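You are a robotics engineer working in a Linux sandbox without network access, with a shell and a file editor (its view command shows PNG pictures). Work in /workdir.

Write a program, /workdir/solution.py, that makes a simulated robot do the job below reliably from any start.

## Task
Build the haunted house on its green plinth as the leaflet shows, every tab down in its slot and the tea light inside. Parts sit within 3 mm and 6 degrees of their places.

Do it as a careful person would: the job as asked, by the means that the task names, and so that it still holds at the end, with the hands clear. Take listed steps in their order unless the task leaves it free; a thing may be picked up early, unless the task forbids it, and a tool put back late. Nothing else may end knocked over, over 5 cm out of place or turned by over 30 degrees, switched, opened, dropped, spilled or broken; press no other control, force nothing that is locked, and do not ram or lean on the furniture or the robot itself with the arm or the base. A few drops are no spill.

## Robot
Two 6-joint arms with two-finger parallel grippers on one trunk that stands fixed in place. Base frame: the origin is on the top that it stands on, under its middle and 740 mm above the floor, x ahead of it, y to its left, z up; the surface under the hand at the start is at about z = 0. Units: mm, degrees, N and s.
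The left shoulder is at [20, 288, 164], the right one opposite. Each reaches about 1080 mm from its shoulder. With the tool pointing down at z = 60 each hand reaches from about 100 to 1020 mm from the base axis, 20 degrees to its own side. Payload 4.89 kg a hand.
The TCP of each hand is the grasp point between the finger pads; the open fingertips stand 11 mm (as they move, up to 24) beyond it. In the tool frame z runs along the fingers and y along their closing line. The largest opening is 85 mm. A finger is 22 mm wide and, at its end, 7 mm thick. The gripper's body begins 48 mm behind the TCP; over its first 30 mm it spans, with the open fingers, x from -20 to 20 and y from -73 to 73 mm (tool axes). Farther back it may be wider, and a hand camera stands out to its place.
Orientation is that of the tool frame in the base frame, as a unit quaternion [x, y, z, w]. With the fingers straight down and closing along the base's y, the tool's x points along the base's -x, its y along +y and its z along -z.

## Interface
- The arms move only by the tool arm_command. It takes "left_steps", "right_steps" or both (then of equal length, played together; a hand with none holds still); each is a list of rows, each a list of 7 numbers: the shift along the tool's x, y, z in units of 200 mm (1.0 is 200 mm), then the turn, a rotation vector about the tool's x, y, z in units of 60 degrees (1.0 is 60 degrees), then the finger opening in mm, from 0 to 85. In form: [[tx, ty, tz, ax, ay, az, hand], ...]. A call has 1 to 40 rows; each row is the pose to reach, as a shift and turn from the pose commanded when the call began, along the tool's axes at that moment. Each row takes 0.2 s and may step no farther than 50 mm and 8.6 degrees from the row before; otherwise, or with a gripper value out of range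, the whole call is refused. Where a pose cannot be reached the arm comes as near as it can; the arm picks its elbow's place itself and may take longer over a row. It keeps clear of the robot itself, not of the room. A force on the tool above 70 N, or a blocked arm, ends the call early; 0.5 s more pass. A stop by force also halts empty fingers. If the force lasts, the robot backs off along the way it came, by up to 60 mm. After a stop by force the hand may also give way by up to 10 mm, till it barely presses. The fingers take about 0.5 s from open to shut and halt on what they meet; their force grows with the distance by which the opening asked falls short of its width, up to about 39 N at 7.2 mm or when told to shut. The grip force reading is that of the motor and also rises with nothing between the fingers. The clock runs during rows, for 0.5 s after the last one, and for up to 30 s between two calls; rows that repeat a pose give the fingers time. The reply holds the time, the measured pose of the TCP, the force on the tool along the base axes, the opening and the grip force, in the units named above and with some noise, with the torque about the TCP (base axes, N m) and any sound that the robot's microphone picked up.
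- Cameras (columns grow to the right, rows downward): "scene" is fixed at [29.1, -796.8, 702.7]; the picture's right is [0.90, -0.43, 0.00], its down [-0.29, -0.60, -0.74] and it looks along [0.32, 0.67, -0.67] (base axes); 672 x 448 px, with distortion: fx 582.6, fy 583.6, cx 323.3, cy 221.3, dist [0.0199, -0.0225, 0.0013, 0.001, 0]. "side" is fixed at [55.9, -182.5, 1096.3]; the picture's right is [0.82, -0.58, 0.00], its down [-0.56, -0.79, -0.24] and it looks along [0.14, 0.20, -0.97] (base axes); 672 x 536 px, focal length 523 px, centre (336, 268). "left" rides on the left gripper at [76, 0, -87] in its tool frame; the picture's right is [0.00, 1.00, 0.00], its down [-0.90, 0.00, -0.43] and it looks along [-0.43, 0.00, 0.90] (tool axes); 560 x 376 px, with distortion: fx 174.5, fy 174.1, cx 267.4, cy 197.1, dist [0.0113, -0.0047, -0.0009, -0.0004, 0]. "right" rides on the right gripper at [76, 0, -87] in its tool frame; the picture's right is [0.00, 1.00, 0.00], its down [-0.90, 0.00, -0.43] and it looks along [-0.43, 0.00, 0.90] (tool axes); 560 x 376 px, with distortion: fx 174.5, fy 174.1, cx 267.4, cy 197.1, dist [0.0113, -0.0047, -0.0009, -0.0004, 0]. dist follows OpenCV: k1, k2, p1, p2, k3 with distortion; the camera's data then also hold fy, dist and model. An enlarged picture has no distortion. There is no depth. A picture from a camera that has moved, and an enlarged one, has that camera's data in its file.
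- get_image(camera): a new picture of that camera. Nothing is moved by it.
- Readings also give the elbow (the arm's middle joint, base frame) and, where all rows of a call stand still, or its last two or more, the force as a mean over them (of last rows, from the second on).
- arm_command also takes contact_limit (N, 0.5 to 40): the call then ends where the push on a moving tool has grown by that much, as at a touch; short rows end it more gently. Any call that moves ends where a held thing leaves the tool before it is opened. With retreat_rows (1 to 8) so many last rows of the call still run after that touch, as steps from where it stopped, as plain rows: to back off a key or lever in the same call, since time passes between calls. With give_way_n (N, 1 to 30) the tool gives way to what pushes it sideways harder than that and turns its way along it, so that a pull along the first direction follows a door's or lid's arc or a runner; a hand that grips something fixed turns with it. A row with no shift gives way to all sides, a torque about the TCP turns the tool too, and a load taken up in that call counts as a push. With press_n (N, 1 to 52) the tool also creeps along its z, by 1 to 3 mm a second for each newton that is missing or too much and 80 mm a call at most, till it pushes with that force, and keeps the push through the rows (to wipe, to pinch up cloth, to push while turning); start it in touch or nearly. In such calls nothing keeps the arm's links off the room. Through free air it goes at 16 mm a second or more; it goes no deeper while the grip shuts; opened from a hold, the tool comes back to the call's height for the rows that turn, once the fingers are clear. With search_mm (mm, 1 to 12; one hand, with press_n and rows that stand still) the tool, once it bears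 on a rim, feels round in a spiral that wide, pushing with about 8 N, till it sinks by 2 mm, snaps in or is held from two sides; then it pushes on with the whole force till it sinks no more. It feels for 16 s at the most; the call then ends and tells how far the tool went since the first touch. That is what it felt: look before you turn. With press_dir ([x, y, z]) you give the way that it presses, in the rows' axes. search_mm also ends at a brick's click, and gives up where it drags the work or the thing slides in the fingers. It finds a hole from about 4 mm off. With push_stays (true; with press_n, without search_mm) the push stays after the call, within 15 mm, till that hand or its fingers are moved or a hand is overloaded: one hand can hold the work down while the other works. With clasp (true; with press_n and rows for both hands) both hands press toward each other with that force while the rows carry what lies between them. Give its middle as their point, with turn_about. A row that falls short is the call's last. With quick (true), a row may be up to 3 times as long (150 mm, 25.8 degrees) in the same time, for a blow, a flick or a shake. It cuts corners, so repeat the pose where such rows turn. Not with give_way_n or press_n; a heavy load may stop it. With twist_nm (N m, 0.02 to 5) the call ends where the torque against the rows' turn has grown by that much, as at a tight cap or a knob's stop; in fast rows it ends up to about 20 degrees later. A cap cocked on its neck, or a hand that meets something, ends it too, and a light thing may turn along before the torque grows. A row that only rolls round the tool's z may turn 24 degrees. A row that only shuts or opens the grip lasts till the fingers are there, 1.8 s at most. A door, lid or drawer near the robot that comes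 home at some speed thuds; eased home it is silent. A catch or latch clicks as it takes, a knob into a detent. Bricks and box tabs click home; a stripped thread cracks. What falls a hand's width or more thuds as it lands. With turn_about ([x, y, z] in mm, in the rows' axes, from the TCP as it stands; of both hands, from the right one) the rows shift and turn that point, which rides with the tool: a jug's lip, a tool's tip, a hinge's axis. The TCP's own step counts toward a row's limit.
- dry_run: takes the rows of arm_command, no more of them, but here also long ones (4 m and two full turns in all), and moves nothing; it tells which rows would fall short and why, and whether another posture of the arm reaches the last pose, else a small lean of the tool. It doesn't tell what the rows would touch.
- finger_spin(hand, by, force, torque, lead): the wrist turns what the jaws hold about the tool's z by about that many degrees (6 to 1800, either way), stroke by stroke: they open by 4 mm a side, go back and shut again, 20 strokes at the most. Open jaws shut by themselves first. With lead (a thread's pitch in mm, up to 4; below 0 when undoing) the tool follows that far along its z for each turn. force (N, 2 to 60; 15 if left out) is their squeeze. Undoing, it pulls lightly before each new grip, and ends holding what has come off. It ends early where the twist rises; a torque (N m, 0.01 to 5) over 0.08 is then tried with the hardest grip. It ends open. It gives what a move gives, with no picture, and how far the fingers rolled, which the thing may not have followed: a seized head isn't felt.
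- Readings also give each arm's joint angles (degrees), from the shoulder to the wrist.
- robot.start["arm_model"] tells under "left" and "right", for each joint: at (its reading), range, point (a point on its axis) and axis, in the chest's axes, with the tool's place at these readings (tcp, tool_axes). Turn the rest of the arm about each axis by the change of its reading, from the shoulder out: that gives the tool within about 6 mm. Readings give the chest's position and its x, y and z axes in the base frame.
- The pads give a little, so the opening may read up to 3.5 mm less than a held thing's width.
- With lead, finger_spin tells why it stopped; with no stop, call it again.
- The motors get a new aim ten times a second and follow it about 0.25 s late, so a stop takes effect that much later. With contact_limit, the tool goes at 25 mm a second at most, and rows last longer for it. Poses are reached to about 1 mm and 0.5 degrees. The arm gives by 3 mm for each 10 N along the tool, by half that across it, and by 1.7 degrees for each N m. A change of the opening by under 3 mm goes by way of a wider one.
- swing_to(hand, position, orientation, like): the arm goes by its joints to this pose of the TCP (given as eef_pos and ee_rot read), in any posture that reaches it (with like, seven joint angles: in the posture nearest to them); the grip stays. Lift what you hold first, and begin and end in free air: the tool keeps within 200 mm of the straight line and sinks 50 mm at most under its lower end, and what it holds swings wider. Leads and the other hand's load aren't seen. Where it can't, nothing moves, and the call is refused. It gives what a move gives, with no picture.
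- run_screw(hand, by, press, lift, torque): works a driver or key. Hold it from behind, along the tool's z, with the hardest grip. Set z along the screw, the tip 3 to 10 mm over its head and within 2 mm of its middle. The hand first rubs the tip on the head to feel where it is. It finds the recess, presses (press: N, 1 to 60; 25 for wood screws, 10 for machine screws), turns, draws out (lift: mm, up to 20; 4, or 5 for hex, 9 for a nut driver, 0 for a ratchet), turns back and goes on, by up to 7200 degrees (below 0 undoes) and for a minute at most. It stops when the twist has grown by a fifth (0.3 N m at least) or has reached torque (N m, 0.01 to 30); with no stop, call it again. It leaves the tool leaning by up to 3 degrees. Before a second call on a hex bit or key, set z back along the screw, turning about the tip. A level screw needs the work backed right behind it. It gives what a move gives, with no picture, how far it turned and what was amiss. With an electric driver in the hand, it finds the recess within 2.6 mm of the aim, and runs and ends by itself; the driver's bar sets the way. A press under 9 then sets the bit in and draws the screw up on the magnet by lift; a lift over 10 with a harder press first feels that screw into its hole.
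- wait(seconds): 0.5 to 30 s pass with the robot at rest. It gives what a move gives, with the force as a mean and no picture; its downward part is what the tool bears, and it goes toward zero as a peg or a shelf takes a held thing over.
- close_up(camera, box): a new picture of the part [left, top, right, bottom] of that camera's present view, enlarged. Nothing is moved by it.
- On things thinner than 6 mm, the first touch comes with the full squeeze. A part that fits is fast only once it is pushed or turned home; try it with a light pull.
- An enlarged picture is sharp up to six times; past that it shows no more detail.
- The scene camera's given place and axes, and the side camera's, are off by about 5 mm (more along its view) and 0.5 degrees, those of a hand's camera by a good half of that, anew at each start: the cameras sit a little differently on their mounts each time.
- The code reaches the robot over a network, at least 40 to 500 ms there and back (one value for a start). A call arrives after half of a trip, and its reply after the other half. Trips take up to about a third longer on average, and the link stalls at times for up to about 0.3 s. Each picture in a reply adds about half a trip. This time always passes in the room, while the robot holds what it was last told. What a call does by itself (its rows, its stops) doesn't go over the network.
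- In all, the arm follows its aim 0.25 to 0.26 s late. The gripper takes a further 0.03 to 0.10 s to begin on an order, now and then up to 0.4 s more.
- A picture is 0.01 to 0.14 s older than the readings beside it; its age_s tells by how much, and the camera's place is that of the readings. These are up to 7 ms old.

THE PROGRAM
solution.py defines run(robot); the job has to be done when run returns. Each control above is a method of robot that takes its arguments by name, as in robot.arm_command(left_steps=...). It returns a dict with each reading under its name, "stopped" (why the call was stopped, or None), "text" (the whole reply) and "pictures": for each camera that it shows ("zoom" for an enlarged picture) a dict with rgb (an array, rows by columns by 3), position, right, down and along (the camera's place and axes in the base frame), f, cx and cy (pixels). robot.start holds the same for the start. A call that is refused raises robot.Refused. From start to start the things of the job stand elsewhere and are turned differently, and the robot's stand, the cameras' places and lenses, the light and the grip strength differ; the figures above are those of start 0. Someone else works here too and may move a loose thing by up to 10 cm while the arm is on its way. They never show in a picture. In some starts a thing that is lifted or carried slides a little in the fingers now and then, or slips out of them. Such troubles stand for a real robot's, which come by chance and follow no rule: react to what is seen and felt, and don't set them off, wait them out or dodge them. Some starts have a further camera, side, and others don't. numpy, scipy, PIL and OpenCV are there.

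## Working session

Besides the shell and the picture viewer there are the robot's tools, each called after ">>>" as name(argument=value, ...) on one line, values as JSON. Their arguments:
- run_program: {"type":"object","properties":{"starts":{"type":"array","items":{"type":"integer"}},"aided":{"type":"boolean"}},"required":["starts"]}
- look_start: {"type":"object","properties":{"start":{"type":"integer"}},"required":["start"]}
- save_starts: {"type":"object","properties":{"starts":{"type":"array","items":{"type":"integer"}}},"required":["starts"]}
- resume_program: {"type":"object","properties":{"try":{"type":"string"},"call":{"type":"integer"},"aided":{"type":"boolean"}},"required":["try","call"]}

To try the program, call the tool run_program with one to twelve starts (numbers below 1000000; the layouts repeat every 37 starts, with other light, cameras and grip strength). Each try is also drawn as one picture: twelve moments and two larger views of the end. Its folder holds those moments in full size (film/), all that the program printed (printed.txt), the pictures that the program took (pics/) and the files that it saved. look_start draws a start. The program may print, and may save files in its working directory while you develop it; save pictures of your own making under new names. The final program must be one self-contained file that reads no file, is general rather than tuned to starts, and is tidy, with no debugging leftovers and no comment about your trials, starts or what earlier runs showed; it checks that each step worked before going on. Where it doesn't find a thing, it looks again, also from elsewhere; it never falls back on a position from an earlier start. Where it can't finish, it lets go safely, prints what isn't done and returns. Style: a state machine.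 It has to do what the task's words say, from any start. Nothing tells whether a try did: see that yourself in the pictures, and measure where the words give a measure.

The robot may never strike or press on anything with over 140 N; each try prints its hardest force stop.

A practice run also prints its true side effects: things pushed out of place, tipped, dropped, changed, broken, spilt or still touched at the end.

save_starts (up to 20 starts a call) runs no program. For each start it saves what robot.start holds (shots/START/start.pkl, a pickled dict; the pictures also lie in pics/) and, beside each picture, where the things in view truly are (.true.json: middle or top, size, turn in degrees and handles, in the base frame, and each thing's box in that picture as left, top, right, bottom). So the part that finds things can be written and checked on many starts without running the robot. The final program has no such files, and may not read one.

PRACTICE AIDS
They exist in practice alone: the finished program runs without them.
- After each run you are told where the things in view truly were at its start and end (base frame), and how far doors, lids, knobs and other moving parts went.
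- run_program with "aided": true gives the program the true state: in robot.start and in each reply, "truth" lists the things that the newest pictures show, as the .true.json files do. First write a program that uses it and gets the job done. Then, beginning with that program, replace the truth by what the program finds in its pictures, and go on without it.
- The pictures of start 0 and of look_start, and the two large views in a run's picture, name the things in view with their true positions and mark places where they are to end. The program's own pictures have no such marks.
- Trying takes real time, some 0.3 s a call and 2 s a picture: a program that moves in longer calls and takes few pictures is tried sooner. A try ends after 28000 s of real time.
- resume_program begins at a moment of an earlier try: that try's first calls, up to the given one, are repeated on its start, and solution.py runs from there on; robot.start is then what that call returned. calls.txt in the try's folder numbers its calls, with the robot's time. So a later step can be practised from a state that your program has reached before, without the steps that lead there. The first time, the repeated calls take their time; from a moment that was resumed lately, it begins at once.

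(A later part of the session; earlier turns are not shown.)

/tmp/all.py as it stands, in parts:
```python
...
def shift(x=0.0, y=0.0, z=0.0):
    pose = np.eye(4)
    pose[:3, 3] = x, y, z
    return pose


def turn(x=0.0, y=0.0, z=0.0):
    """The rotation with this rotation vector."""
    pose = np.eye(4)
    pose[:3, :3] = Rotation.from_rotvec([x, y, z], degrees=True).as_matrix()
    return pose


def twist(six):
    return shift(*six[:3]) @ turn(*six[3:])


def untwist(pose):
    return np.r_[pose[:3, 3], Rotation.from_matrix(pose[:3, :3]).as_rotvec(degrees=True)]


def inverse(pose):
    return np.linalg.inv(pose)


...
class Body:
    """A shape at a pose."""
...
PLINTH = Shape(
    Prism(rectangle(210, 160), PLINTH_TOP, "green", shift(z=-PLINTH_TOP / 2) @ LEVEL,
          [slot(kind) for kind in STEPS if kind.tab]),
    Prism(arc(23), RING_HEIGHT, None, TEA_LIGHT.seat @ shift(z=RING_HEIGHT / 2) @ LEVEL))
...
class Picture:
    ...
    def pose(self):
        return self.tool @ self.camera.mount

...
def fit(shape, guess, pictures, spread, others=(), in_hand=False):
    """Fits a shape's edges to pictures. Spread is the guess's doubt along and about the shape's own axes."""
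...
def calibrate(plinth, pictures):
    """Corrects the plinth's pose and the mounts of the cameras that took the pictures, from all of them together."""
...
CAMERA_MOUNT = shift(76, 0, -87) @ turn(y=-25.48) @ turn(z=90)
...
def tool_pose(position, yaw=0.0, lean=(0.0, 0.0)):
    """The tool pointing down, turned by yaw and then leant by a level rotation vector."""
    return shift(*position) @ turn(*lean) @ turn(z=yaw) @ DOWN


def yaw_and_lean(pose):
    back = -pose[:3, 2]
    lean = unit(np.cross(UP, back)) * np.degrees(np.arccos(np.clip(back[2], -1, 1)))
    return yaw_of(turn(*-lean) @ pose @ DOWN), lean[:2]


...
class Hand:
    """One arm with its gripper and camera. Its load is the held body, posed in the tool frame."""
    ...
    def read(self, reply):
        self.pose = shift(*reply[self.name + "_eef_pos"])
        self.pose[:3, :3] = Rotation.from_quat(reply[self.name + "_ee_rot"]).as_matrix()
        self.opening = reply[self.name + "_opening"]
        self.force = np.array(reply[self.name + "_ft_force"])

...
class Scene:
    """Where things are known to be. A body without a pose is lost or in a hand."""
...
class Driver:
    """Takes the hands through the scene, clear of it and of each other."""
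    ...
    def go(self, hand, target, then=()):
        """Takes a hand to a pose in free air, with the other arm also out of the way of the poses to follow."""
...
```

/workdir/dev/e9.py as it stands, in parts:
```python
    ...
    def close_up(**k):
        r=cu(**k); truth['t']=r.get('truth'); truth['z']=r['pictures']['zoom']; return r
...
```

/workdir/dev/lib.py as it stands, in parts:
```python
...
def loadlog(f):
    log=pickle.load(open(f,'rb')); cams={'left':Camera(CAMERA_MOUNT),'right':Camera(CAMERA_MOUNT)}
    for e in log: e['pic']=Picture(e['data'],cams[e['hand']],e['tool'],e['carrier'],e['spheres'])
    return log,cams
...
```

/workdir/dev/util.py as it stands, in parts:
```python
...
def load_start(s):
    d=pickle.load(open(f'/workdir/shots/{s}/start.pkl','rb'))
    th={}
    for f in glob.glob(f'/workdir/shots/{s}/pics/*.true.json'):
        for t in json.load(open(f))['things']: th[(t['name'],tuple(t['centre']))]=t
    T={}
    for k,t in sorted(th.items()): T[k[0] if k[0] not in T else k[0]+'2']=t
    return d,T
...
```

```bash
cd /workdir && cat src/p6_scene.py dev/e9.py dev/lib.py dev/build.py /tmp/t4.py
```

```text
# ----------------------------------------------------------------------------------------------------------------------
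# The scene, and moving through it
# ----------------------------------------------------------------------------------------------------------------------

TRAVEL_HEIGHT = 310.0
ARM_GAP = 32.0
LEAFLET = Shape(Prism([(0, 0), (330, 0), (330, 265), (193, 265)], 640))
CUPBOARD = Shape(Prism(rectangle(400, 200, 200, 100), 1600))
CLOTH = Shape(Prism([(-100, 0), (100, 0), (50, 125), (-50, 125)], 130),
              Prism([(-100, 0), (100, 0), (50, 125), (-50, 125)], 130, frame=turn(z=90)))


class Scene:
    """Where things are known to be. A body without a pose is lost or in a hand."""

    def __init__(self):
        self.plinth = Body(PLINTH)
        self.holders = [Body(HOLDER) for _ in HOLDER_SEATS]
        self.parts = {kind: Body(kind.shape) for kind in STEPS}
        self.leaflet = Body(LEAFLET, shift(440))
        self.clutter = [self.leaflet, Body(CUPBOARD, shift(430, 0, 790))]

    def kit(self, without=None):
        bodies = [self.plinth, *self.holders, *self.parts.values()]
        return [body for body in bodies if body.pose is not None and body is not without]

    def seat(self, kind):
        return self.plinth.pose @ kind.seat

    def gaps(self, centres, radii, without=None):
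        """For each row of spheres, the least gap to the table and the things on it, up to 40 mm."""
        gaps = np.minimum(centres[..., 2] - radii, 40.0)
        for body in self.kit(without) + self.clutter:
            near = length(centres - body.centre) - radii < body.shape.radius + 40
            if near.any():
                reach = np.broadcast_to(radii, near.shape)[near]
                gaps[near] = np.minimum(gaps[near], body.distance(centres[near]) - reach)
        return gaps.min(-1)

    def room(self, posture, without=None, load=None):
        """For each pose, the least room that arm and load have, less a margin that grows with the link's size."""
        moving = len(posture.hand_radii) + 7
        centres = np.delete(posture.spheres, slice(len(posture.hand_radii), moving), 1)
        radii = np.delete(posture.radii, slice(len(posture.hand_radii), moving))
        room = np.minimum(self.gaps(centres, 1.15 * radii, without), posture.own_room() + 5)
        if load:
            points = load.points[::4]
            centres = np.einsum("nij,sj->nsi", posture.poses[:, :3, :3], points) + posture.poses[:, None, :3, 3]
            room = np.minimum(room, self.gaps(centres, 2.0, without))
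        return room


def routes(hand, start, target):
    """Ways through free air from one pose to another, the plainest first."""
    height = max(start[2, 3], target[2, 3], TRAVEL_HEIGHT)
    over = [at_height(start, height), at_height(target, height)]
    middle = (over[0][:3, 3] + over[1][:3, 3]) / 2
    homes = [tool_pose([max(middle[0], 370), middle[1], height]), tool_pose([400, 300 * hand.side, height + 30])]
    for stops in [[], over, *([over[0], home, over[1]] for home in homes)]:
        way = [start[None]]
        for stop in [*stops, target]:
            if np.abs(stop - way[-1][-1]).max() > 1e-6:
                legs = [line(way[-1][-1], stop, 40.0, extra) for extra in (0, 360, -360)]
                way.append(min(legs, key=lambda leg: np.abs(np.diff(
                    hand.posture_at(np.concatenate([way[-1][-1:], leg])).roll)).sum()))
        yield np.concatenate(way)


class Driver:
    """Takes the hands through the scene, clear of it and of each other."""

    def __init__(self, scene):
        self.scene = scene

    def route(self, hand, target, gap=None):
        """The plainest way to the target that has room, if possible also past the other arm as that stands."""
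        ranked = []
        for rank, way in enumerate(routes(hand, hand.aim, target)):
            posture = hand.posture_at(way)
            room = self.scene.room(posture, load=hand.load)
            distance = np.minimum(length(way[:, :3, 3] - way[0, :3, 3]), length(way[:, :3, 3] - way[-1, :3, 3]))
            wanted = np.minimum(np.minimum(room[0], room[-1]) + 0.2 * distance - 1, 15)
            apart = posture.gap_to(hand.other.posture)
            blocked = apart.min() < min(ARM_GAP, apart[0])
            if room.min() > min(room[0], 1) - 1 and not (blocked and gap):
                ranked.append((max((wanted - room).max(), 0) + 3 * blocked + 0.1 * rank, rank, way))
                if ranked[-1][0] < 1:
                    break
        return min(ranked)[2] if ranked else None

    def parking(self, hand, swept):
        """Poses of a hand that keep its arm clear of the other arm's postures, the handiest first."""
        poses = [tool_pose([x, y * hand.side, z], yaw_and_lean(hand.aim)[0] * keep) for x, y, z, keep in
                 itertools.product((260, 340, 430), (230, 320, 420, 540, 700), (330, 440), (0, 1))]
        room = self.scene.room(hand.posture_at(np.array(poses)), load=hand.load)
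        ranked = []
        for pose in itertools.compress(poses, room > 8):
            gap = swept.gap_to(hand.posture_at(pose)).min()
            if gap > ARM_GAP - 8:
                ranked.append((length(untwist(inverse(hand.aim) @ pose)) - 12 * min(gap, 80), len(ranked), pose))
        return [pose for _, _, pose in sorted(ranked)]

    def make_way(self, hand, poses):
        """Moves the other arm if it stands where this hand's arm has to go."""
        swept = hand.posture_at(poses, max(hand.opening, hand.grip))
        if swept.gap_to(hand.other.posture).min() > ARM_GAP + 8:
            return
        for pose in self.parking(hand.other, swept)[:12]:
            way = self.route(hand.other, pose, gap=True)
            if way is not None and hand.other.follow(way[1:]):
                return
        if swept.gap_to(hand.other.posture).min() < ARM_GAP - 8:
            raise Setback("the other arm is in the way")

    def go(self, hand, target, then=()):
        """Takes a hand to a pose in free air, with the other arm also out of the way of the poses to follow."""
        way = self.route(hand, target)
        if way is None:
            raise Setback("there is no free way for the hand")
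        self.make_way(hand, np.array([*way, *then]))
        if not hand.follow(way[1:]):
            raise Setback("the hand was held up on its way")


def view_poses(target, azimuth, slant, distance):
    """Tool poses whose camera sees the target from that bearing, that far off the vertical and that far away."""
    direction = apply(turn(z=azimuth) @ turn(y=slant), UP)
    poses = []
    for aside in (0, 50, -50):
        pose = turn(z=azimuth + 180) @ turn(y=-max(slant - 28, 0)) @ turn(z=aside) @ DOWN
        poses.append(shift(*(target + distance * direction - apply(pose, CAMERA_MOUNT[:3, 3]))) @ pose)
    return poses
import pickle
np.set_printoptions(precision=2,suppress=True,linewidth=170)
def run(robot):
    L,R=Hand(robot,'left',1),Hand(robot,'right',-1); L.other,R.other=R,L
    scene=Scene(); D=Driver(scene); log=[]; truth={}
    cu=robot.close_up
    def close_up(**k):
        r=cu(**k); truth['t']=r.get('truth'); truth['z']=r['pictures']['zoom']; return r
    robot.close_up=close_up
    def shot(tag,H,pts,margin=10):
        p=H.photograph(pts,margin)
        log.append(dict(tag=tag,hand=H.name,data=truth['z'],tool=p.tool,carrier=p.carrier,spheres=p.spheres,truth=truth['t'])); pickle.dump(log,open('log.pkl','wb'))
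        return p
    T={}
    for H in (L,R):
        s=H.side
        for (x,y,yaw),(a,b,c,d) in (((280,400,0),(90,520,130,640)),((400,330,-135),(90,480,60,600)),((290,130,-20),(70,520,-200,350))):
            D.go(H,tool_pose([x,y*s,340],yaw*s))
            shot('survey',H,[[i,j*s,20] for i in (a,b) for j in (c,d)],0)
            for t in truth['t']: T[t['name']]=t
    for t in log[0]['truth']+log[1]['truth']: pass
    for n,k in (('house plinth',4),('house roof',3),('battery tea light',2)):
        c=np.array(T[n]['centre'])
        for H in ((L,R) if k==4 else (L,) if c[1]>0 else (R,)):
            done=0
            for az in {4:(180,90,-90,0,135,-135),3:(0,120,-120,60,-60,180),2:(0,110,-110,60,-60)}[k]:
                if done>=k: break
                for pose in view_poses(c,az,22 if k==4 else 35,290 if k>2 else 280):
                    if scene.room(H.posture_at(pose))[0]<5: continue
                    try: D.go(H,pose)
                    except Setback as e: print(n,az,e); continue
                    r={4:100,3:70,2:25}[k]
                    shot(n,H,c+[[r,0,0],[-r,0,0],[0,r,0],[0,-r,0],[0,0,r/2]]); done+=1; break
            print(n,H.name,done)
import glob,sys,pickle,time
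sys.path.insert(0,'/workdir/dev')
exec(compile(''.join(open(p).read() for p in sorted(glob.glob('/workdir/src/p*.py'))),'/tmp/all.py','exec'))
open('/tmp/all.py','w').write(''.join(open(p).read() for p in sorted(glob.glob('/workdir/src/p*.py'))))
from util import load_start,grid,save
np.set_printoptions(precision=2,suppress=True,linewidth=170)
def tcp(r,n):
    T=shift(*r[n+'_eef_pos']); T[:3,:3]=Rotation.from_quat(r[n+'_ee_rot']).as_matrix(); return T
def draw(pic,bodies,others=(),gamma=.7):
    im=(255*(pic.rgb/255)**gamma).astype(np.uint8).copy()
    for b in bodies:
        s=Sight(pic,b,[o for o in others if o is not b])
        if len(s.pixels)<1: continue
        off,w=s.measure(.8)
        for u,o,ww in zip(s.pixels,s.outline,w):
            cv2.circle(im,(int(u[0]*16),int(u[1]*16)),14,((0,255,255) if ww>.3 else (255,0,0)) if o else (255,255,0),-1,cv2.LINE_AA,4)
    return im
def rectify(pic,T,ar,br,res,step=10,gamma=.6):
    A,B=np.meshgrid(np.arange(*ar,res),np.arange(br[1],br[0],-res))
    im=sample(pic.rgb,pic.project(apply(T,np.stack([A,0*A,B],-1))))
    im=np.clip((im/255.)**gamma*255,0,255).astype(np.uint8)
    for x in range(int(np.ceil(ar[0]/step))*step,int(ar[1])+1,step):
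        u=int(round((x-ar[0])/res))
        if u<im.shape[1]: im[::3,u]=(0,255,255); cv2.putText(im,str(x),(u+1,10),0,.35,(255,255,255))
    for y in range(int(np.ceil(br[0]/step))*step,int(br[1])+1,step):
        v=int(round((br[1]-y)/res))
        if v<im.shape[0]: im[v,::3]=(0,255,255); cv2.putText(im,str(y),(0,v-1),0,.35,(255,255,255))
    return im
def loadlog(f):
    log=pickle.load(open(f,'rb')); cams={'left':Camera(CAMERA_MOUNT),'right':Camera(CAMERA_MOUNT)}
    for e in log: e['pic']=Picture(e['data'],cams[e['hand']],e['tool'],e['carrier'],e['spheres'])
    return log,cams
def small(im,s): return cv2.resize(np.asarray(im,np.uint8),None,fx=s,fy=s,interpolation=cv2.INTER_AREA)
import sys,glob
parts=sorted(glob.glob('/workdir/src/p*.py'))
skip=[a[1:] for a in sys.argv[1:] if a.startswith('-')]
src=''.join(open(p).read() for p in parts if not any(s in p for s in skip))
for a in sys.argv[1:]:
    if not a.startswith('-'): src+='\n\n'+open(a).read()
open('/workdir/solution.py','w').write(src)
compile(src,'s','exec')
exec(open('/workdir/dev/lib.py').read())
out={}
for s in (0,13,19,23,25):
    log,cams=loadlog(f'/workdir/runs/012_start{s}/log.pkl'); T={t['name']:t for e in log for t in e['truth']}
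    sv=[e['pic'] for e in log if e['tag']=='survey']
    G=np.stack(np.meshgrid(np.arange(100,440,10),np.arange(-600,600,10),[0]),-1).reshape(-1,3)
    for c in cams.values():
        c.wood=np.median(np.concatenate([sample(p.rgb,p.project(G[p.shows(G)])[None])[0] for p in sv if p.camera is c]),0)
    print('start',s,[c.wood for c in cams.values()])
    t=time.time(); cm=ColourMap(sv)
    def rep(name,shape,rest,spread,pics=sv):
        t=time.time(); pl=cm.search(shape,rest); t1=time.time()-t; best=None
        print(' ',name,T[name]['centre'],T[name]['yaw'],T[name]['tilt'],round(t1,1))
        for sc,P in pl[:3]:
            m=fit(shape,P,pics,np.array(spread)); print('     %.2f'%sc,P[:2,3],round(yaw_of(P)),'->',apply(m.pose,shape.centre),round(yaw_of(m.pose),1),round(tilt_of(m.pose),1),'%.2f'%m.support,m.count,round(time.time()-t,1))
            if best is None or m.support>best.support: best=m
        return best
    m=rep('house plinth',PLINTH,shift(z=24),[6,6,1,0,0,4]); pl=Body(PLINTH,m.pose)
    print('  cal',calibrate(pl,[e['pic'] for e in log if e['tag']=='house plinth']),untwist(turn(z=-yaw_of(pl.pose))@pl.pose)[3:5],pl.pose[:3,2]*57.3,pl.pose[:3,3],[untwist(inverse(CAMERA_MOUNT)@c.mount) for c in cams.values()])
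    cm=ColourMap(sv)
    w=rep('wall holder',FULL_HOLDERS[0],shift(z=16),[6,6,.5,0,0,2.5])
    f=rep('figure holder',FULL_HOLDERS[1],shift(z=16),[6,6,.5,0,0,2.5])
    r=rep('house roof',ROOF.shape,shift(z=66),[7,7,5,5,5,6])
    te=rep('battery tea light',TEA_LIGHT.shape,shift(z=0),[4,4,3,3,3,0])
    out[s]=dict(mount={n:c.mount for n,c in cams.items()},wood={n:c.wood for n,c in cams.items()},plinth=pl.pose,w=w.pose,f=f.pose,r=r.pose,t=te.pose)
pickle.dump(out,open('/tmp/sv.pkl','wb'))
```

View /workdir/start0/pics/000_scene.png

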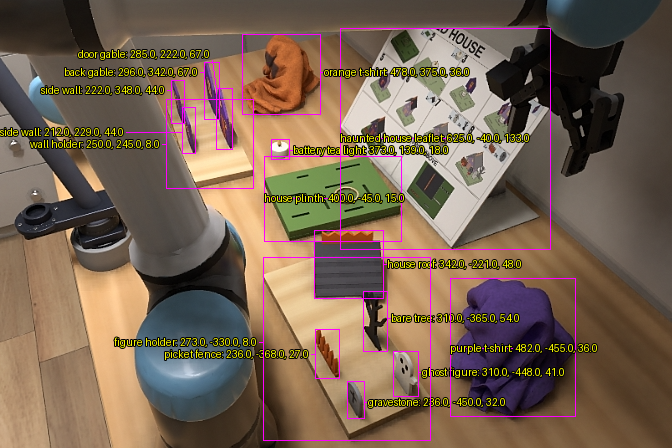

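```bash
cd /workdir && cat dev/util.py && ls shots | tr '\n' ' ' && ls shots/0 shots/0/pics runs && python3 -c "
import json,glob
f=glob.glob('shots/0/pics/*side.true.json')[0]
t=json.load(open(f))
for x in (t if isinstance(t,list) else t['things']): print({k:v for k,v in x.items() if k!='box'})
"
```

```text
import pickle,json,glob,cv2,numpy as np
def load_start(s):
    d=pickle.load(open(f'/workdir/shots/{s}/start.pkl','rb'))
    th={}
    for f in glob.glob(f'/workdir/shots/{s}/pics/*.true.json'):
        for t in json.load(open(f))['things']: th[(t['name'],tuple(t['centre']))]=t
    T={}
    for k,t in sorted(th.items()): T[k[0] if k[0] not in T else k[0]+'2']=t
    return d,T
def load_pic(f):
    f=f.replace('.png','').replace('.json','')
    c=json.load(open(f+'.json')); 
    for k in ('position','right','down','along'): c[k]=np.array(c[k])
    c['rgb']=cv2.imread(f+'.png')[...,::-1].copy(); return c
def proj(c,P):
    P=np.asarray(P,float)-c['position']
    z=P@c['along']; z=np.where(z>1,z,np.nan); x=P@c['right']/z; y=P@c['down']/z
    if c.get('dist') is not None:
        k1,k2,p1,p2,k3=c['dist']; r=x*x+y*y; s=1+k1*r+k2*r*r+k3*r**3
        x,y=x*s+2*p1*x*y+p2*(r+2*x*x), y*s+p1*(r+2*y*y)+2*p2*x*y
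    return np.stack([c['cx']+c['f']*x,c['cy']+c.get('fy',c['f'])*y],-1)
def rect(c,o,a,b,ar,br,res,off=0.0):
    A,B=np.meshgrid(np.arange(*ar,res if ar[1]>ar[0] else -res),np.arange(*br,res if br[1]>br[0] else -res))
    P=np.array(o,float)+A[...,None]*np.array(a)+B[...,None]*np.array(b)
    u=np.nan_to_num(proj(c,P),nan=-10).astype(np.float32)+off
    return cv2.remap(c['rgb'],u[...,0],u[...,1],cv2.INTER_CUBIC)
def axes(yaw):
    a=np.radians(yaw); return np.array([np.cos(a),np.sin(a),0]),np.array([-np.sin(a),np.cos(a),0])
def grid(ims,cols):
    h=max(i.shape[0] for i in ims); w=max(i.shape[1] for i in ims); rows=(len(ims)+cols-1)//cols
    M=np.zeros((rows*h,cols*w,3),np.uint8)
    for k,i in enumerate(ims):
        if i.ndim==2: i=np.dstack([i]*3)
        M[k//cols*h:k//cols*h+i.shape[0],k%cols*w:k%cols*w+i.shape[1]]=i
    return M
def save(f,im): cv2.imwrite(f,im[...,::-1] if im.ndim==3 else im)
0 1 10 11 12 13 14 15 16 17 18 19 2 20 21 22 23 24 25 26 27 28 29 3 30 31 32 33 34 35 36 4 5 6 7 8 9 runs:
003_start0
004_start0
005_start0
006_start3
007_start3
008_start3
009_start3
010_start3
010_start5
011_start3
012_start0
012_start13
012_start19
012_start23
012_start25
012_start8

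shots/0:
pics
start.pkl

shots/0/pics:
000_left.json
000_left.png
000_left.true.json
000_right.json
000_right.png
000_right.true.json
000_scene.json
000_scene.png
000_scene.true.json
000_side.json
000_side.png
000_side.true.json
{'name': 'house plinth', 'centre': [400.0, -45.0, 15.0], 'size': [210.0, 160.0, 29.0], 'yaw': 174.0, 'tilt': 0, 'foot_top_z': [0.0, 29.0]}
{'name': 'back gable', 'centre': [296.0, 342.0, 67.0], 'size': [90.0, 5.0, 128.0], 'yaw': -95.0, 'tilt': 0, 'foot_top_z': [3.0, 131.0]}
{'name': 'side wall', 'centre': [222.0, 348.0, 44.0], 'size': [68.0, 5.0, 81.0], 'yaw': -95.0, 'tilt': 0, 'foot_top_z': [3.0, 84.0]}
{'name': 'door gable', 'centre': [285.0, 222.0, 67.0], 'size': [90.0, 5.0, 128.0], 'yaw': -95.0, 'tilt': 0, 'foot_top_z': [3.0, 131.0]}
{'name': 'bare tree', 'centre': [310.0, -365.0, 54.0], 'size': [56.0, 5.0, 101.0], 'yaw': -90.0, 'tilt': 0, 'foot_top_z': [3.0, 104.0]}
{'name': 'ghost figure', 'centre': [310.0, -448.0, 41.0], 'size': [53.0, 5.0, 76.0], 'yaw': -90.0, 'tilt': 0, 'foot_top_z': [3.0, 79.0]}
{'name': 'gravestone', 'centre': [236.0, -450.0, 32.0], 'size': [34.0, 5.0, 58.0], 'yaw': -90.0, 'tilt': 0, 'foot_top_z': [3.0, 61.0]}
{'name': 'picket fence', 'centre': [236.0, -368.0, 27.0], 'size': [66.0, 5.0, 48.0], 'yaw': -90.0, 'tilt': 0, 'foot_top_z': [3.0, 51.0]}
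{'name': 'side wall', 'centre': [212.0, 229.0, 44.0], 'size': [68.0, 5.0, 81.0], 'yaw': -95.0, 'tilt': 0, 'foot_top_z': [3.0, 84.0]}
{'name': 'battery tea light', 'centre': [373.0, 139.0, 18.0], 'size': [37.0, 37.0, 36.0], 'yaw': 59.0, 'tilt': 0, 'foot_top_z': [0.0, 36.0]}
{'name': 'house roof', 'centre': [342.0, -221.0, 48.0], 'size': [123.0, 104.0, 81.0], 'yaw': -114.0, 'tilt': 8, 'foot_top_z': [0.0, 97.0]}
{'name': 'purple t-shirt', 'centre': [482.0, -455.0, 36.0], 'corners': [[377.0, -507.0, 5.0], [454.0, -546.0, 13.0], [585.0, -394.0, 6.0], [500.0, -358.0, 11.0]], 'top_z': 125.0, 'own_corners': [[483.0, -375.0, 2.0], [493.0, -447.0, 2.0], [390.0, -502.0, 1.0], [565.0, -400.0, 1.0]], 'lies_open': 0.19, 'neck': [469.0, -537.0, 5.0]}
{'name': 'haunted house leaflet', 'centre': [625.0, -40.0, 133.0], 'size': [420.0, 193.0, 265.0], 'yaw': -90.0, 'tilt': 0, 'foot_top_z': [0.0, 265.0]}
{'name': 'orange t-shirt', 'centre': [478.0, 375.0, 36.0], 'corners': [[375.0, 314.0, 6.0], [460.0, 279.0, 11.0], [583.0, 427.0, 5.0], [506.0, 466.0, 13.0]], 'top_z': 125.0, 'own_corners': [[477.0, 296.0, 2.0], [467.0, 368.0, 2.0], [570.0, 422.0, 1.0], [395.0, 320.0, 1.0]], 'lies_open': 0.2, 'neck': [491.0, 457.0, 5.0]}
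{'name': 'figure holder', 'centre': [273.0, -330.0, 8.0], 'size': [300.0, 120.0, 16.0], 'yaw': -90.0, 'tilt': 0, 'foot_top_z': [0.0, 16.0]}
{'name': 'wall holder', 'centre': [250.0, 245.0, 8.0], 'size': [300.0, 120.0, 16.0], 'yaw': -95.0, 'tilt': 0, 'foot_top_z': [0.0, 16.0]}
```

```bash
cd /workdir && cat > /tmp/t5.py <<'E'
exec(open('/workdir/dev/lib.py').read())
np.set_printoptions(precision=4,suppress=True,linewidth=170)
log,cams=loadlog('/workdir/runs/012_start13/log.pkl')
for e in log[:12]:
    d=e['data']; C=np.eye(4); C[:3,:3]=np.array([d['right'],d['down'],d['along']]).T; C[:3,3]=d['position']
    print(e['tag'],e['hand'],d['rgb'].shape,round(d['f']),untwist(inverse(e['tool']@CAMERA_MOUNT)@C))
print({k:v for k,v in d.items() if k!='rgb'})
d,T=load_start(3); print({k:v for k,v in d.items() if k not in('pictures','arm_model','text','truth')})
E
python3 /tmp/t5.py
```

```text
survey left (375, 560, 3) 343 [-1.0742 -0.59   -0.4492  0.0572  0.1723  0.1826]
survey left (375, 560, 3) 235 [-0.0897  0.4771  0.1342  0.0958 -0.0417  0.0534]
survey left (375, 560, 3) 253 [-0.6801 -0.1941 -0.344   0.1052  0.0102  0.1693]
survey right (375, 560, 3) 345 [-1.7    -0.0912 -0.1016  0.0623  0.107   0.1533]
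survey right (375, 560, 3) 234 [ 1.0411 -1.6326 -0.3779 -0.1507 -0.1984  0.042 ]
survey right (375, 560, 3) 251 [-1.7192 -0.8339 -0.199  -0.1608  0.1851  0.0615]
house plinth left (375, 560, 3) 516 [-0.7234 -0.5451 -0.4883 -0.0579 -0.0061  0.1223]
house plinth left (375, 560, 3) 512 [-0.5735  0.8479 -0.149   0.14    0.0257  0.0337]
house plinth left (375, 560, 3) 516 [ 0.8187 -1.3975 -0.4237 -0.2451 -0.1128  0.0398]
house plinth left (375, 560, 3) 516 [ 0.9254  0.4    -0.2011  0.0931 -0.1599 -0.0497]
house plinth right (375, 560, 3) 520 [-0.7044  0.0973  0.2644 -0.037   0.109   0.1888]
house plinth right (375, 560, 3) 512 [0.2271 1.3363 0.838  0.2038 0.0631 0.1562]
{'position': array([226.2, 124.3, 284. ]), 'right': array([ 1.    , -0.0034, -0.0021]), 'down': array([-0.0022, -0.9024,  0.4308]), 'along': array([-0.0033, -0.4308, -0.9024]), 'f': 512.1, 'cx': 278.0, 'cy': 252.2, 'age_s': 0.101}
{'stopped': None, 'time_s': 0.0, 'left_eef_pos': [547.9, 121.0, 269.3], 'left_ee_rot': [-0.001, 1.0, 0.0, 0.0], 'left_ft_force': [0.8, -0.2, -0.2], 'left_moment': [0.01, 0.02, 0.01], 'left_opening': 85.4, 'left_grasp_force': 0.0, 'left_joint angles': [18.0, 9.6, 0.0, 90.9, 100.5, 90.0, 18.0], 'left_elbow': [126.1, 391.2, 582.9], 'right_eef_pos': [466.4, -387.8, 258.2], 'right_ee_rot': [-0.001, 1.0, -0.002, 0.001], 'right_ft_force': [-0.1, -0.1, 0.4], 'right_moment': [-0.01, -0.01, 0.03], 'right_opening': 85.2, 'right_grasp_force': 0.0, 'right_joint angles': [-14.6, -13.5, 0.0, 114.9, 101.5, 90.1, -14.6], 'right_elbow': [-33.7, -387.5, 576.9], 'chest position': [-0.1, -0.1, 164.0], 'chest axes': [[1.0, 0.0004, 0.0], [-0.0004, 1.0, 0.0], [0.0, 0.0, 1.0]]}
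```

```bash
cd /workdir && cat > dev/e10.py <<'E'
np.set_printoptions(precision=2,suppress=True,linewidth=170)
def run(robot):
    L,R=Hand(robot,'left',1),Hand(robot,'right',-1); L.other,R.other=R,L
    scene=Scene(); D=Driver(scene)
    def cam(H):
        d=robot.close_up(camera=H.name,box=[200,150,300,217])['pictures']['zoom']
        C=np.eye(4); C[:3,:3]=np.array([d['right'],d['down'],d['along']]).T; C[:3,3]=d['position']
        return C@inverse(CAMERA_MOUNT)
    for P in (tool_pose([380,200,340],-40),tool_pose([300,50,300],60,(10,10)),tool_pose([310,50,280],60,(10,10))):
        D.go(L,P)
        print('end ',untwist(inverse(P)@L.pose))
        print('cam ',untwist(inverse(P)@cam(L)))
        print('cam ',untwist(inverse(P)@cam(L)))
        for k in range(3):
            r=robot.wait(seconds=0.5); L.read(r); print('wait',untwist(inverse(P)@L.pose),r['time_s'])
        print('cam ',untwist(inverse(P)@cam(L)))
    print(r)
E
python3 dev/build.py dev/e10.py
```

```text
(no output)
```

>>> run_program(starts=[13], aided=true)

```text
start 13: the program ran to its end; ended at 27 s after 22 calls; force stops 0; side effects: none; picture: runs/013_start13/film.png
truly, at the start (base frame, mm): house plinth middle [226.0, 18.0, 15.0], turned 164.0 degrees; back gable middle [310.0, 400.0, 67.0], turned -90.0 degrees; side wall middle [236.0, 400.0, 44.0], turned -90.0 degrees; door gable middle [310.0, 280.0, 67.0], turned -90.0 degrees; bare tree middle [310.0, -315.0, 54.0], turned -90.0 degrees; ghost figure middle [310.0, -398.0, 41.0], turned -90.0 degrees; gravestone middle [236.0, -400.0, 32.0], turned -90.0 degrees; picket fence middle [236.0, -318.0, 27.0], turned -90.0 degrees; side wall middle [236.0, 280.0, 44.0], turned -90.0 degrees; battery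 tea light middle [191.0, 353.0, 25.0], turned 5.0 degrees; house roof middle [323.0, -197.0, 48.0], turned -19.0 degrees; haunted house leaflet middle [618.0, 42.0, 133.0], turned -91.0 degrees; purple t-shirt middle [482.0, -405.0, 36.0], its own corners (two of the hem, then the upper outer ends) [[482.0, -325.0, 2.0], [493.0, -398.0, 2.0], [390.0, -452.0, 1.0], [565.0, -350.0, 1.0]], the middle of its top edge [469.0, -487.0, 5.0], 19% lying open; orange t-shirt middle [478.0, 425.0, 36.0], its own corners (two of the hem, then the upper outer ends) [[478.0, 345.0, 2.0], [467.0, 418.0, 2.0], [570.0, 472.0, 1.0], [395.0, 370.0, 1.0]], the middle of its top edge [491.0, 507.0, 5.0], 20% lying open; figure holder middle [273.0, -280.0, 8.0], turned -90.0 degrees; wall holder middle [273.0, 300.0, 8.0], turned -90.0 degrees
truly, at the end (base frame, mm): house plinth middle [226.0, 18.0, 15.0], turned 164.0 degrees; back gable middle [310.0, 400.0, 67.0], turned -90.0 degrees; side wall middle [236.0, 400.0, 44.0], turned -90.0 degrees; door gable middle [310.0, 280.0, 67.0], turned -90.0 degrees; bare tree middle [310.0, -315.0, 54.0], turned -90.0 degrees; ghost figure middle [310.0, -398.0, 41.0], turned -90.0 degrees; gravestone middle [236.0, -400.0, 32.0], turned -90.0 degrees; picket fence middle [236.0, -318.0, 27.0], turned -90.0 degrees; side wall middle [236.0, 280.0, 44.0], turned -90.0 degrees; battery tea light middle [191.0, 353.0, 25.0], turned 5.0 degrees; house roof middle [323.0, -197.0, 48.0], turned -19.0 degrees; purple t-shirt middle [482.0, -405.0, 36.0], its own corners (two of the hem, then the upper outer ends) [[482.0, -325.0, 2.0], [493.0, -398.0, 2.0], [390.0, -452.0, 1.0], [565.0, -350.0, 1.0]], the middle of its top edge [469.0, -487.0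, 5.0], 19% lying open; haunted house leaflet middle [618.0, 42.0, 133.0], turned -91.0 degrees; wall holder middle [273.0, 300.0, 8.0], turned -90.0 degrees; figure holder middle [273.0, -280.0, 8.0], turned -90.0 degrees
nt angles': [0.0, -3.4, 0.0, 100.4, 97.0, 90.0, 0.0], 'right_elbow': [36.2, -413.7, 585.7], 'chest position': [-0.1, 0.1, 164.1], 'chest axes': [[1.0, 0.0, 0.0], [0.0, 1.0, 0.0], [0.0, 0.0, 1.0]], 'truth': [{'name': 'house plinth', 'centre': [226.0, 18.0, 15.0], 'size': [210.0, 160.0, 29.0], 'yaw': 164.0, 'tilt': 0, 'foot_top_z': [0.0, 29.0]}, {'name': 'back gable', 'centre': [310.0, 400.0, 67.0], 'size': [90.0, 5.0, 128.0], 'yaw': -90.0, 'tilt': 0, 'foot_top_z': [3.0, 131.0]}, {'name': 'side wall', 'centre': [236.0, 400.0, 44.0], 'size': [68.0, 5.0, 81.0], 'yaw': -90.0, 'tilt': 0, 'foot_top_z': [3.0, 84.0]}, {'name': 'door gable', 'centre': [310.0, 280.0, 67.0], 'size': [90.0, 5.0, 128.0], 'yaw': -90.0, 'tilt': 0, 'foot_top_z': [3.0, 131.0]}, {'name': 'bare tree', 'centre': [310.0, -315.0, 54.0], 'size': [56.0, 5.0, 101.0], 'yaw': -90.0, 'tilt': 0, 'foot_top_z': [3.0, 104.0]}, {'name': 'ghost figure', 'centre': [310.0, -398.0, 41.0], 'size': [53.0, 5.0, 76.0], 'yaw': -90.0, 'tilt': 0, 'foot_top_z': [3.0, 79.0]}, {'name': 'gravestone', 'centre': [236.0, -400.0, 32.0], 'size': [34.0, 5.0, 58.0], 'yaw': -90.0, 'tilt': 0, 'foot_top_z': [3.0, 61.0]}, {'name': 'picket fence', 'centre': [236.0, -318.0, 27.0], 'size': [66.0, 5.0, 48.0], 'yaw': -90.0, 'tilt': 0, 'foot_top_z': [3.0, 51.0]}, {'name': 'side wall', 'centre': [236.0, 280.0, 44.0], 'size': [68.0, 5.0, 81.0], 'yaw': -90.0, 'tilt': 0, 'foot_top_z': [3.0, 84.0]}, {'name': 'battery tea light', 'centre': [191.0, 353.0, 25.0], 'size': [37.0, 37.0, 36.0], 'yaw': 5.0, 'tilt': 28, 'foot_top_z': [-1.0, 50.0]},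 {'name': 'house roof', 'centre': [323.0, -197.0, 48.0], 'size': [123.0, 104.0, 81.0], 'yaw': -19.0, 'tilt': 8, 'foot_top_z': [0.0, 97.0]}, {'name': 'purple t-shirt', 'centre': [482.0, -405.0, 36.0], 'corners': [[377.0, -457.0, 5.0], [454.0, -496.0, 13.0], [585.0, -344.0, 6.0], [500.0, -308.0, 11.0]], 'top_z': 125.0, 'own_corners': [[482.0, -325.0, 2.0], [493.0, -398.0, 2.0], [390.0, -452.0, 1.0], [565.0, -350.0, 1.0]], 'lies_open': 0.19, 'neck': [469.0, -487.0, 5.0]}, {'name': 'haunted house leaflet', 'centre': [618.0, 42.0, 133.0], 'size': [420.0, 193.0, 265.0], 'yaw': -91.0, 'tilt': 0, 'foot_top_z': [0.0, 265.0]}, {'name': 'wall holder', 'centre': [273.0, 300.0, 8.0], 'size': [300.0, 120.0, 16.0], 'yaw': -90.0, 'tilt': 0, 'foot_top_z': [0.0, 16.0]}, {'name': 'figure holder', 'centre': [273.0, -280.0, 8.0], 'size': [300.0, 120.0, 16.0], 'yaw': -90.0, 'tilt': 0, 'foot_top_z': [0.0, 16.0]}], 'pictures': {}}
```

```bash
cd /workdir && cut -c1-1200 runs/013_start13/printed.txt
```

```text
end  [ 0.43 -0.88  0.7  -0.07  0.15 -0.01]
cam  [ 0.62 -1.51  0.77 -0.19  0.2   0.03]
cam  [ 0.49 -1.51  0.78 -0.19  0.21  0.02]
wait [ 0.14 -0.77  0.8   0.04  0.11 -0.12] 5.2
wait [ 0.14 -0.77  0.8   0.04  0.11 -0.12] 6.5
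wait [ 0.14 -0.77  0.8   0.04  0.11 -0.12] 7.9
cam  [ 0.48 -1.5   0.76 -0.19  0.2   0.01]
end  [-1.24  1.33 -0.01  0.2  -0.14  0.03]
cam  [-0.12  1.36 -0.45  0.17 -0.24  0.13]
cam  [-0.25  1.32 -0.45  0.17 -0.24  0.13]
wait [-1.32  1.38  0.01  0.2  -0.14  0.03] 16.6
wait [-1.32  1.38  0.01  0.2  -0.14  0.03] 18.0
wait [-1.32  1.38  0.01  0.2  -0.14  0.03] 19.3
cam  [-0.2   1.39 -0.44  0.17 -0.24  0.14]
end  [-0.69  0.11  0.9   0.04 -0.08 -0.12]
cam  [ 0.4   0.24  0.32 -0.01 -0.21  0.06]
cam  [ 0.4   0.21  0.31 -0.   -0.21  0.06]
wait [-0.6   0.33  0.74 -0.01  0.    0.05] 23.6
wait [-0.6   0.33  0.74 -0.01  0.    0.05] 25.0
wait [-0.6   0.33  0.74 -0.01  0.    0.05] 26.4
cam  [ 0.39  0.22  0.32 -0.01 -0.22  0.06]
{'stopped': None, 'text': 'time_s: 26.4\nleft_eef_pos: [309.9, 50.8, 279.4]\nleft_ee_rot: [-0.496, 0.86, 0.119, -0.032]\nleft_ft_force: [-0.1, 0.4, 0.7]\nleft_mean force: [0.18, -0.22, 0.24]\nleft_moment: [-0.02, 0.02, 0.05]\nleft_opening: 85.1\nleft_grasp_force: 0.2\nleft_joint angles: [39.2, 0.0, 0.0, 97.4, 83.4, 91.4, 99.4]\nleft_elbow: [54.6, 414.2, 587.9]\nright_eef_pos: [523.9, -285.7, 298.5]\nright_ee_rot: [0.0, 1.0, 0.0, 0.0]\nright_ft_force: [-0.2, -0.1, 0.4]\nright_mean force: [0.02, -0.1, -0.14]\nright_moment: [0.02, 0.01, -0.01]\nright_opening: 85.1\nright_grasp_force: 0.0\nright_joint angles: [0.0, -3.4, 0.0, 100.4, 97.0, 90.0, 0.0]\nright_elbow: [36.2, -413.7, 585.7]\nchest position: [-0.1, 0.1, 164.1]\nchest axes: [[1.0, 0.0, 0.0], [0.0, 1.0, 0.0], [0.0, 0.0, 1.0]]', 'time_s': 26.4, 'left_eef_pos': [309.9, 50.8, 279.4], 'left_ee_rot': [-0.496, 0.86, 0.119, -0.032], 'left_ft_force': [-0.1, 0.4, 0.7], 'left_mean force': [0.18, -0.22, 0.24], 'left_moment': [-0.02, 0.02, 0.05], 'left_opening': 85.1, 'left_grasp_force': 0.2, 'left_joint angles': [39.2,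 0.0, 0.0, 97.4, 83.4, 91.4, 99.4], 'left_elbow': [54.6, 414.2, 587.9], 'right_eef_pos': [523.9, -285.7, 298.5], 'right_ee
```

```bash
cd /workdir && cat > /tmp/t5.py <<'E'
exec(open('/workdir/dev/lib.py').read())
np.set_printoptions(precision=2,suppress=True,linewidth=170)
for s in (13,0,19,23):
  log,cams=loadlog(f'/workdir/runs/012_start{s}/log.pkl'); print(s)
  for h in ('left','right'):
    A=[];B=[]
    for e in log:
        if e['hand']!=h: continue
        d=e['data']; C=np.eye(4); C[:3,:3]=np.array([d['right'],d['down'],d['along']]).T; C[:3,3]=d['position']
        T=C@inverse(CAMERA_MOUNT); A.append(e['tool']); B.append(T)
        if s in(13,0): print('   ',h,e['tool'][:3,3],round(yaw_and_lean(e['tool'])[0]),T[:3,3]-e['tool'][:3,3],untwist(T@inverse(e['tool']))[3:])
    def res(v): return np.concatenate([untwist(inverse(twist(v[:6])@a@twist(v[6:]))@b)*[1,1,1,4,4,4] for a,b in zip(A,B)]+[v*.02])
    r=least_squares(res,np.zeros(12)); print(h,r.x,'rms',r.fun[:-12].reshape(-1,6).std(0))
E
python3 /tmp/t5.py
```

```text
13
    left [279.4 400.4 338.9] 0 [-0.81 -0.84  0.08] [ 0.23  0.06 -0.09]
    left [399.6 330.1 340.6] -135 [-0.38 -0.11 -0.04] [ 0.08 -0.06 -0.07]
    left [289.8 129.2 340.8] -20 [-0.71 -0.55  0.08] [ 0.11  0.07 -0.15]
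    left [193.9  15.3 199. ] 0 [-0.61 -0.8   0.28] [ 0.05 -0.06 -0.11]
    left [225.2  51.  195.8] -90 [-0.54 -0.49  0.31] [ 0.14 -0.04 -0.02]
    left [225.9 -15.3 196.6] 90 [-0.58 -1.07  0.11] [ 0.25 -0.08 -0.08]
    left [258.9  19.  196.7] -180 [-0.13 -0.64  0.24] [ 0.17 -0.09 -0.02]
    left [265.8 351.7 176.9] -180 [-0.38 -0.52  0.22] [ 0.1  -0.03 -0.19]
    left [210.2 237.3 175.1] 20 [-0.74 -0.77  0.17] [ 0.17  0.01 -0.04]
left [-0.36 -0.47  0.08  0.09 -0.01  0.04  0.3  -0.04  0.2  -0.01  0.01  0.12] rms [0.14 0.14 0.3  0.29 0.3  0.21]
    right [ 281.7 -400.4  341.9] 0 [-0.22 -1.57 -0.03] [ 0.16  0.06 -0.09]
    right [ 400.1 -330.   339.4] 135 [ 0.55 -1.45 -0.15] [ 0.22 -0.01 -0.12]
    right [ 288.4 -130.7  339.3] 20 [-0.08 -1.51  0.04] [ 0.24 -0.08  0.02]
    right [189.8  19.  196.1] 0 [ 0.26 -0.59 -0.15] [ 0.18 -0.04 -0.12]
    right [225.5  49.5 197.5] -90 [ 0.26 -1.26 -0.44] [ 0.2  -0.12 -0.11]
    right [225.5 -13.5 197.1] 90 [ 0.34 -1.49  0.26] [ 0.2  -0.02 -0.13]
    right [258.8  18.2 196.6] -180 [ 0.49 -1.21 -0.13] [ 0.16 -0.02 -0.15]
    right [ 404.2 -200.5  209.2] -180 [ 0.36 -1.38 -0.18] [ 0.09 -0.1  -0.13]
    right [ 282.3 -127.   208.3] -60 [-0.14 -1.46 -0.22] [ 0.17 -0.08 -0.01]
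    right [ 284.  -265.5  208. ] 60 [ 0.01 -1.42  0.12] [ 0.06 -0.08 -0.2 ]
right [ 0.5  -0.72  0.33  0.11 -0.06 -0.02  0.17 -0.02  0.42 -0.02  0.    0.08] rms [0.11 0.27 0.36 0.22 0.29 0.24]
0
    left [279.1 399.1 339.6] 0 [0.44 0.18 0.34] [0.03 0.09 0.01]
    left [400.3 329.4 340.1] -135 [1.03 0.38 0.06] [-0.07  0.08  0.07]
    left [290.4 130.7 340.5] -20 [0.33 0.21 0.35] [-0.04  0.   -0.1 ]
    left [367.9 -45.4 197.2] 0 [0.49 0.06 0.15] [-0.09  0.04 -0.02]
    left [399.8 -12.5 197.2] -90 [0.42 0.17 0.23] [-0.01  0.01 -0.12]
    left [399.2 -76.8 197. ] 90 [ 1.04 -0.27  0.02] [-0.06  0.09 -0.14]
    left [432.5 -45.3 197.1] -180 [1.13 0.15 0.07] [-0.    0.05 -0.06]
    left [445.6 139.  171.1] 180 [ 1.11 -0.12 -0.17] [-0.07 -0.02  0.01]
    left [347.2 209.5 169.6] -70 [0.78 0.1  0.17] [-0.08 -0.06 -0.11]
left [ 0.65 -0.1   1.42 -0.03  0.04  0.    0.34 -0.06  0.97 -0.02 -0.    0.05] rms [0.12 0.15 0.15 0.16 0.18 0.27]
    right [ 280.4 -398.9  337. ] 0 [ 0.55  0.72 -0.06] [-0.03  0.09 -0.09]
    right [ 401.  -329.7  339.4] 135 [ 0.92  0.44 -0.17] [-0.1   0.02 -0.13]
    right [ 289.7 -129.4  339.6] 20 [0.88 0.16 0.22] [-0.05 -0.03 -0.08]
    right [366.1 -44.6 197.8] 0 [ 0.36  0.51 -0.07] [0.08 0.01 0.01]
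    right [400.  -12.9 197. ] -90 [1.34 0.99 0.17] [-0.04  0.04  0.03]
    right [400.  -78.1 196.6] 90 [ 1.07  0.25 -0.25] [-0.05 -0.03 -0.05]
    right [432.9 -45.2 196.8] -180 [ 1.34  0.51 -0.33] [-0.07  0.05 -0.16]
    right [ 449.4 -279.4  204.8] -130 [ 1.01  0.74 -0.1 ] [-0.05  0.02 -0.1 ]
    right [ 301.4 -152.4  208.7] -60 [0.95 0.91 0.01] [-0.06 -0.   -0.1 ]
    right [ 301.9 -290.8  208.2] 60 [ 0.9   0.32 -0.17] [ 0.   -0.01 -0.12]
right [ 1.02  0.71  0.61 -0.02  0.02 -0.04  0.35 -0.01  0.63 -0.01 -0.    0.04] rms [0.15 0.17 0.17 0.18 0.15 0.23]
19
left [ 0.36 -0.83  0.11  0.02  0.02  0.02  0.83  0.29  0.11  0.02  0.01 -0.07] rms [0.14 0.11 0.1  0.25 0.22 0.22]
right [ 1.09 -0.83 -0.94  0.03  0.03  0.01  0.28  0.07 -1.04  0.    0.03 -0.09] rms [0.12 0.09 0.28 0.26 0.23 0.2 ]
23
left [ 0.54 -0.81  0.72 -0.03 -0.07 -0.    0.31 -0.05  0.94 -0.   -0.    0.04] rms [0.1  0.08 0.14 0.19 0.19 0.17]
right [ 1.11 -0.8  -0.63 -0.02 -0.04 -0.    0.32 -0.05 -0.31 -0.02 -0.01  0.04] rms [0.09 0.11 0.21 0.16 0.17 0.16]
```

```bash
cd /workdir && cat > /tmp/t5.py <<'E'
exec(open('/workdir/dev/lib.py').read())
np.set_printoptions(precision=2,suppress=True,linewidth=170)
sv=pickle.load(open('/tmp/sv.pkl','rb'))
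for s in (13,0,19,23,25):
  for mode in ('reading','picture'):
    log,cams=loadlog(f'/workdir/runs/012_start{s}/log.pkl')
    for n,c in cams.items(): c.wood=sv[s]['wood'][n]
    T={t['name']:t for e in log for t in e['truth']}['house plinth']
    pl=Body(PLINTH,shift(*T['centre'][:2],24)@turn(z=T['yaw']))
    if mode=='picture':
      for e in log:
        d=e['data']; C=np.eye(4); C[:3,:3]=np.array([d['right'],d['down'],d['along']]).T; C[:3,3]=d['position']
        e['pic'].tool=C@inverse(CAMERA_MOUNT)
    pics=[e['pic'] for e in log if e['tag']=='house plinth']
    calibrate(pl,pics)
    E=np.array([untwist(inverse(pl.pose)@fit(PLINTH,pl.pose,[p],np.array([1,1,1,0,0,.5])).pose) for p in pics])
    print(s,mode,pl.pose[:3,3]-T['centre'],[untwist(inverse(CAMERA_MOUNT)@c.mount) for c in cams.values()],'scatter',E.std(0)[[0,1,2,5]])
E
python3 /tmp/t5.py
```

```text
13 reading [-0.38 -0.49 11.41] [array([-15.6 ,   1.04,  -3.21,  -0.48,   4.03,  -8.36]), array([-18.68,   0.68,  -2.34,  -0.16,   4.  ,  -8.16])] scatter [0.12 0.24 0.18 0.05]
13 picture [-0.33 -0.96 11.  ] [array([-2.56,  0.25, -3.32, -0.41,  1.12, -2.23]), array([-5.38, -0.21, -2.58, -0.07,  1.  , -2.04])] scatter [0.31 0.26 0.29 0.05]
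0 reading [0.18 0.07 5.82] [array([-0.94, -3.04, -3.99, -0.09, -0.1 ,  0.2 ]), array([-0.14, -0.1 ,  1.06, -0.08, -0.26,  0.31])] scatter [0.16 0.08 0.11 0.06]
0 picture [0.96 0.21 0.55] [array([-1.42, -5.31,  1.02, -0.13,  0.07, -0.32]), array([-1.19, -2.15,  5.8 , -0.11, -0.06, -0.05])] scatter [0.13 0.34 0.2  0.05]
19 reading [-0.38 -0.59 11.07] [array([ 2.6 ,  3.72,  1.66, -0.27,  0.24, -0.19]), array([-0.93,  0.96, -0.48, -0.52,  0.15, -0.1 ])] scatter [0.22 0.15 0.14 0.04]
19 picture [ 0.31 -1.31  0.97] [array([11.59,  0.42, 11.46, -0.3 , -1.98,  4.52]), array([ 9.43, -2.15,  8.67, -0.4 , -2.26,  4.62])] scatter [0.1  0.34 0.16 0.04]
23 reading [-0.37  0.25 10.4 ] [array([ 2.54, -1.74, -4.59, -0.18, -0.21, -0.2 ]), array([-2.13,  0.05, -6.37, -0.02,  0.12, -0.16])] scatter [0.16 0.14 0.11 0.03]
23 picture [ 0.46 -0.53  6.32] [array([ 1.55, -3.47, -0.57, -0.2 , -0.01, -0.44]), array([-2.13, -1.39, -2.63,  0.01,  0.13, -0.47])] scatter [0.11 0.3  0.21 0.03]
25 reading [ 0.16 -0.    8.98] [array([-2.12, -3.37, -3.7 , -0.17,  0.24, -0.99]), array([-3.64, -1.52, -4.13, -0.24,  0.49, -1.16])] scatter [0.21 0.08 0.15 0.05]
25 picture [0.77 0.53 4.59] [array([ 2.34, -4.99,  0.48, -0.19, -0.76,  1.13]), array([ 1.06, -3.51, -0.09, -0.3 , -0.55,  0.93])] scatter [0.12 0.33 0.21 0.03]
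```

```bash
cd /workdir && cat dev/e3.py | head -60; sed -n 1,58p dev/base.py | grep -n "def " 
```

```text
def run(robot):
    L, R = Arm(robot,'left'), Arm(robot,'right')
    T = {}
    for t in robot.start['truth']: T[t['name'] if t['name'] not in T else t['name']+'2']=t
    pc=np.array(T['house plinth']['centre']); pc[2]=24
    log=[]
    for A,sg in ((L,1),(R,-1)):
        go(A,[380,sg*200,300],tool_down(0))
        for yaw,h,pitch,off in ((0,200,0,30),(-sg*60,150,0,30),(-sg*120,200,0,30),(-sg*180,170,0,30),(-sg*90,220,15,-20),(sg*45,170,0,30)):
            a=np.array([np.cos(np.radians(yaw)),np.sin(np.radians(yaw)),0])
            if abs(yaw)==45: go(A,None,tool_down(-sg*20))
            r=go(A,pc+a*(off+50)+[0,0,h-24],tool_down(yaw,pitch))
            c=handcam(r,A.name)
            z=zoom(robot,A.name,c,pc,125); log.append((A.name,{k:v for k,v in r.items() if k not in('pictures','truth')},z['pictures']['zoom']))
            if yaw==0:
                robot.get_image(camera=A.name)
        go(A,[380,sg*300,300],tool_down(0))
    pickle.dump(log,open('cal.pkl','wb'))
    # parts
    for A,B,sg,names in ((L,R,1,['back gable','door gable','side wall']),(R,L,-1,['bare tree','ghost figure','gravestone','picket fence','house roof'])):
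        S=np.array([330,sg*60,260.])
        p,Rm=campose([330,-sg*150,290],sg*90,105)
        p,Rm=campose([330,-sg*170,270],sg*90,95)
        go(B,[330,-sg*200,330],tool_down(sg*90,30))
        rb=go(B,p,Rm); c=handcam(rb,B.name)
        S=np.array([330,sg*60,250.])
        for n in names:
            t=T[n]; q=np.array(t['centre']); top=t['foot_top_z'][1]
            yaw=-90 if sg==1 else 90
            gz=top-(10 if n!='house roof' else 3)
            if n=='house roof': yaw=0
            go(A,[q[0],q[1],230],tool_down(yaw),30)
            go(A,[q[0],q[1],gz+50]); robot.get_image(camera=A.name)
            go(A,[q[0],q[1],gz],contact_limit=8)
            r=A.move(g=0); print(n,'grip',r[A.name+'_opening'],r[A.name+'_grasp_force'],r[A.name+'_moment'])
            r=go(A,[q[0],q[1],gz+30],step=10)
            go(A,[q[0],q[1],250])
            robot.get_image(camera=A.name)
            for y2 in (0,-sg*180) if n!='house roof' else (0,90):
                if y2==-sg*180: go(A,S,tool_down(-sg*90))
                r=go(A,S,tool_down(y2))
                z=zoom(robot,B.name,c,S-[0,0,(gz-t['foot_top_z'][0])/2-5],t['size'][2]/2+18)
                log.append((n,{k:v for k,v in r.items() if k not in('pictures','truth')},z['pictures']['zoom'],z.get('truth')))
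            go(A,[q[0],q[1],250],tool_down(yaw))
            go(A,[q[0],q[1],gz+20])
            go(A,[q[0],q[1],gz],contact_limit=8)
            A.move(g=30)
            go(A,[q[0],q[1],250])
        go(B,[330,-sg*250,330],tool_down(sg*90,0))
        pickle.dump(log,open('cal.pkl','wb'))
4:def tool_down(yaw, pitch=0.0):
9:    def __init__(s, robot, name):
12:    def upd(s,r):
15:    def rows(s,p,R,g,step=45.,astep=8.):
20:    def move(s, p=None, R=None, g=None, step=45., astep=8., hold=0, **kw):
30:    def dry(s,p,R,step=45.,astep=8.):
33:def project(c, P):
37:def handcam(r, name):
40:def zoom(robot, name, c, P, rad):
45:def campose(pos, yaw, tilt):
48:def fine(A,p,R,tol=.35,n=8):
55:def axes(yaw):
57:def tr(r,n):
```

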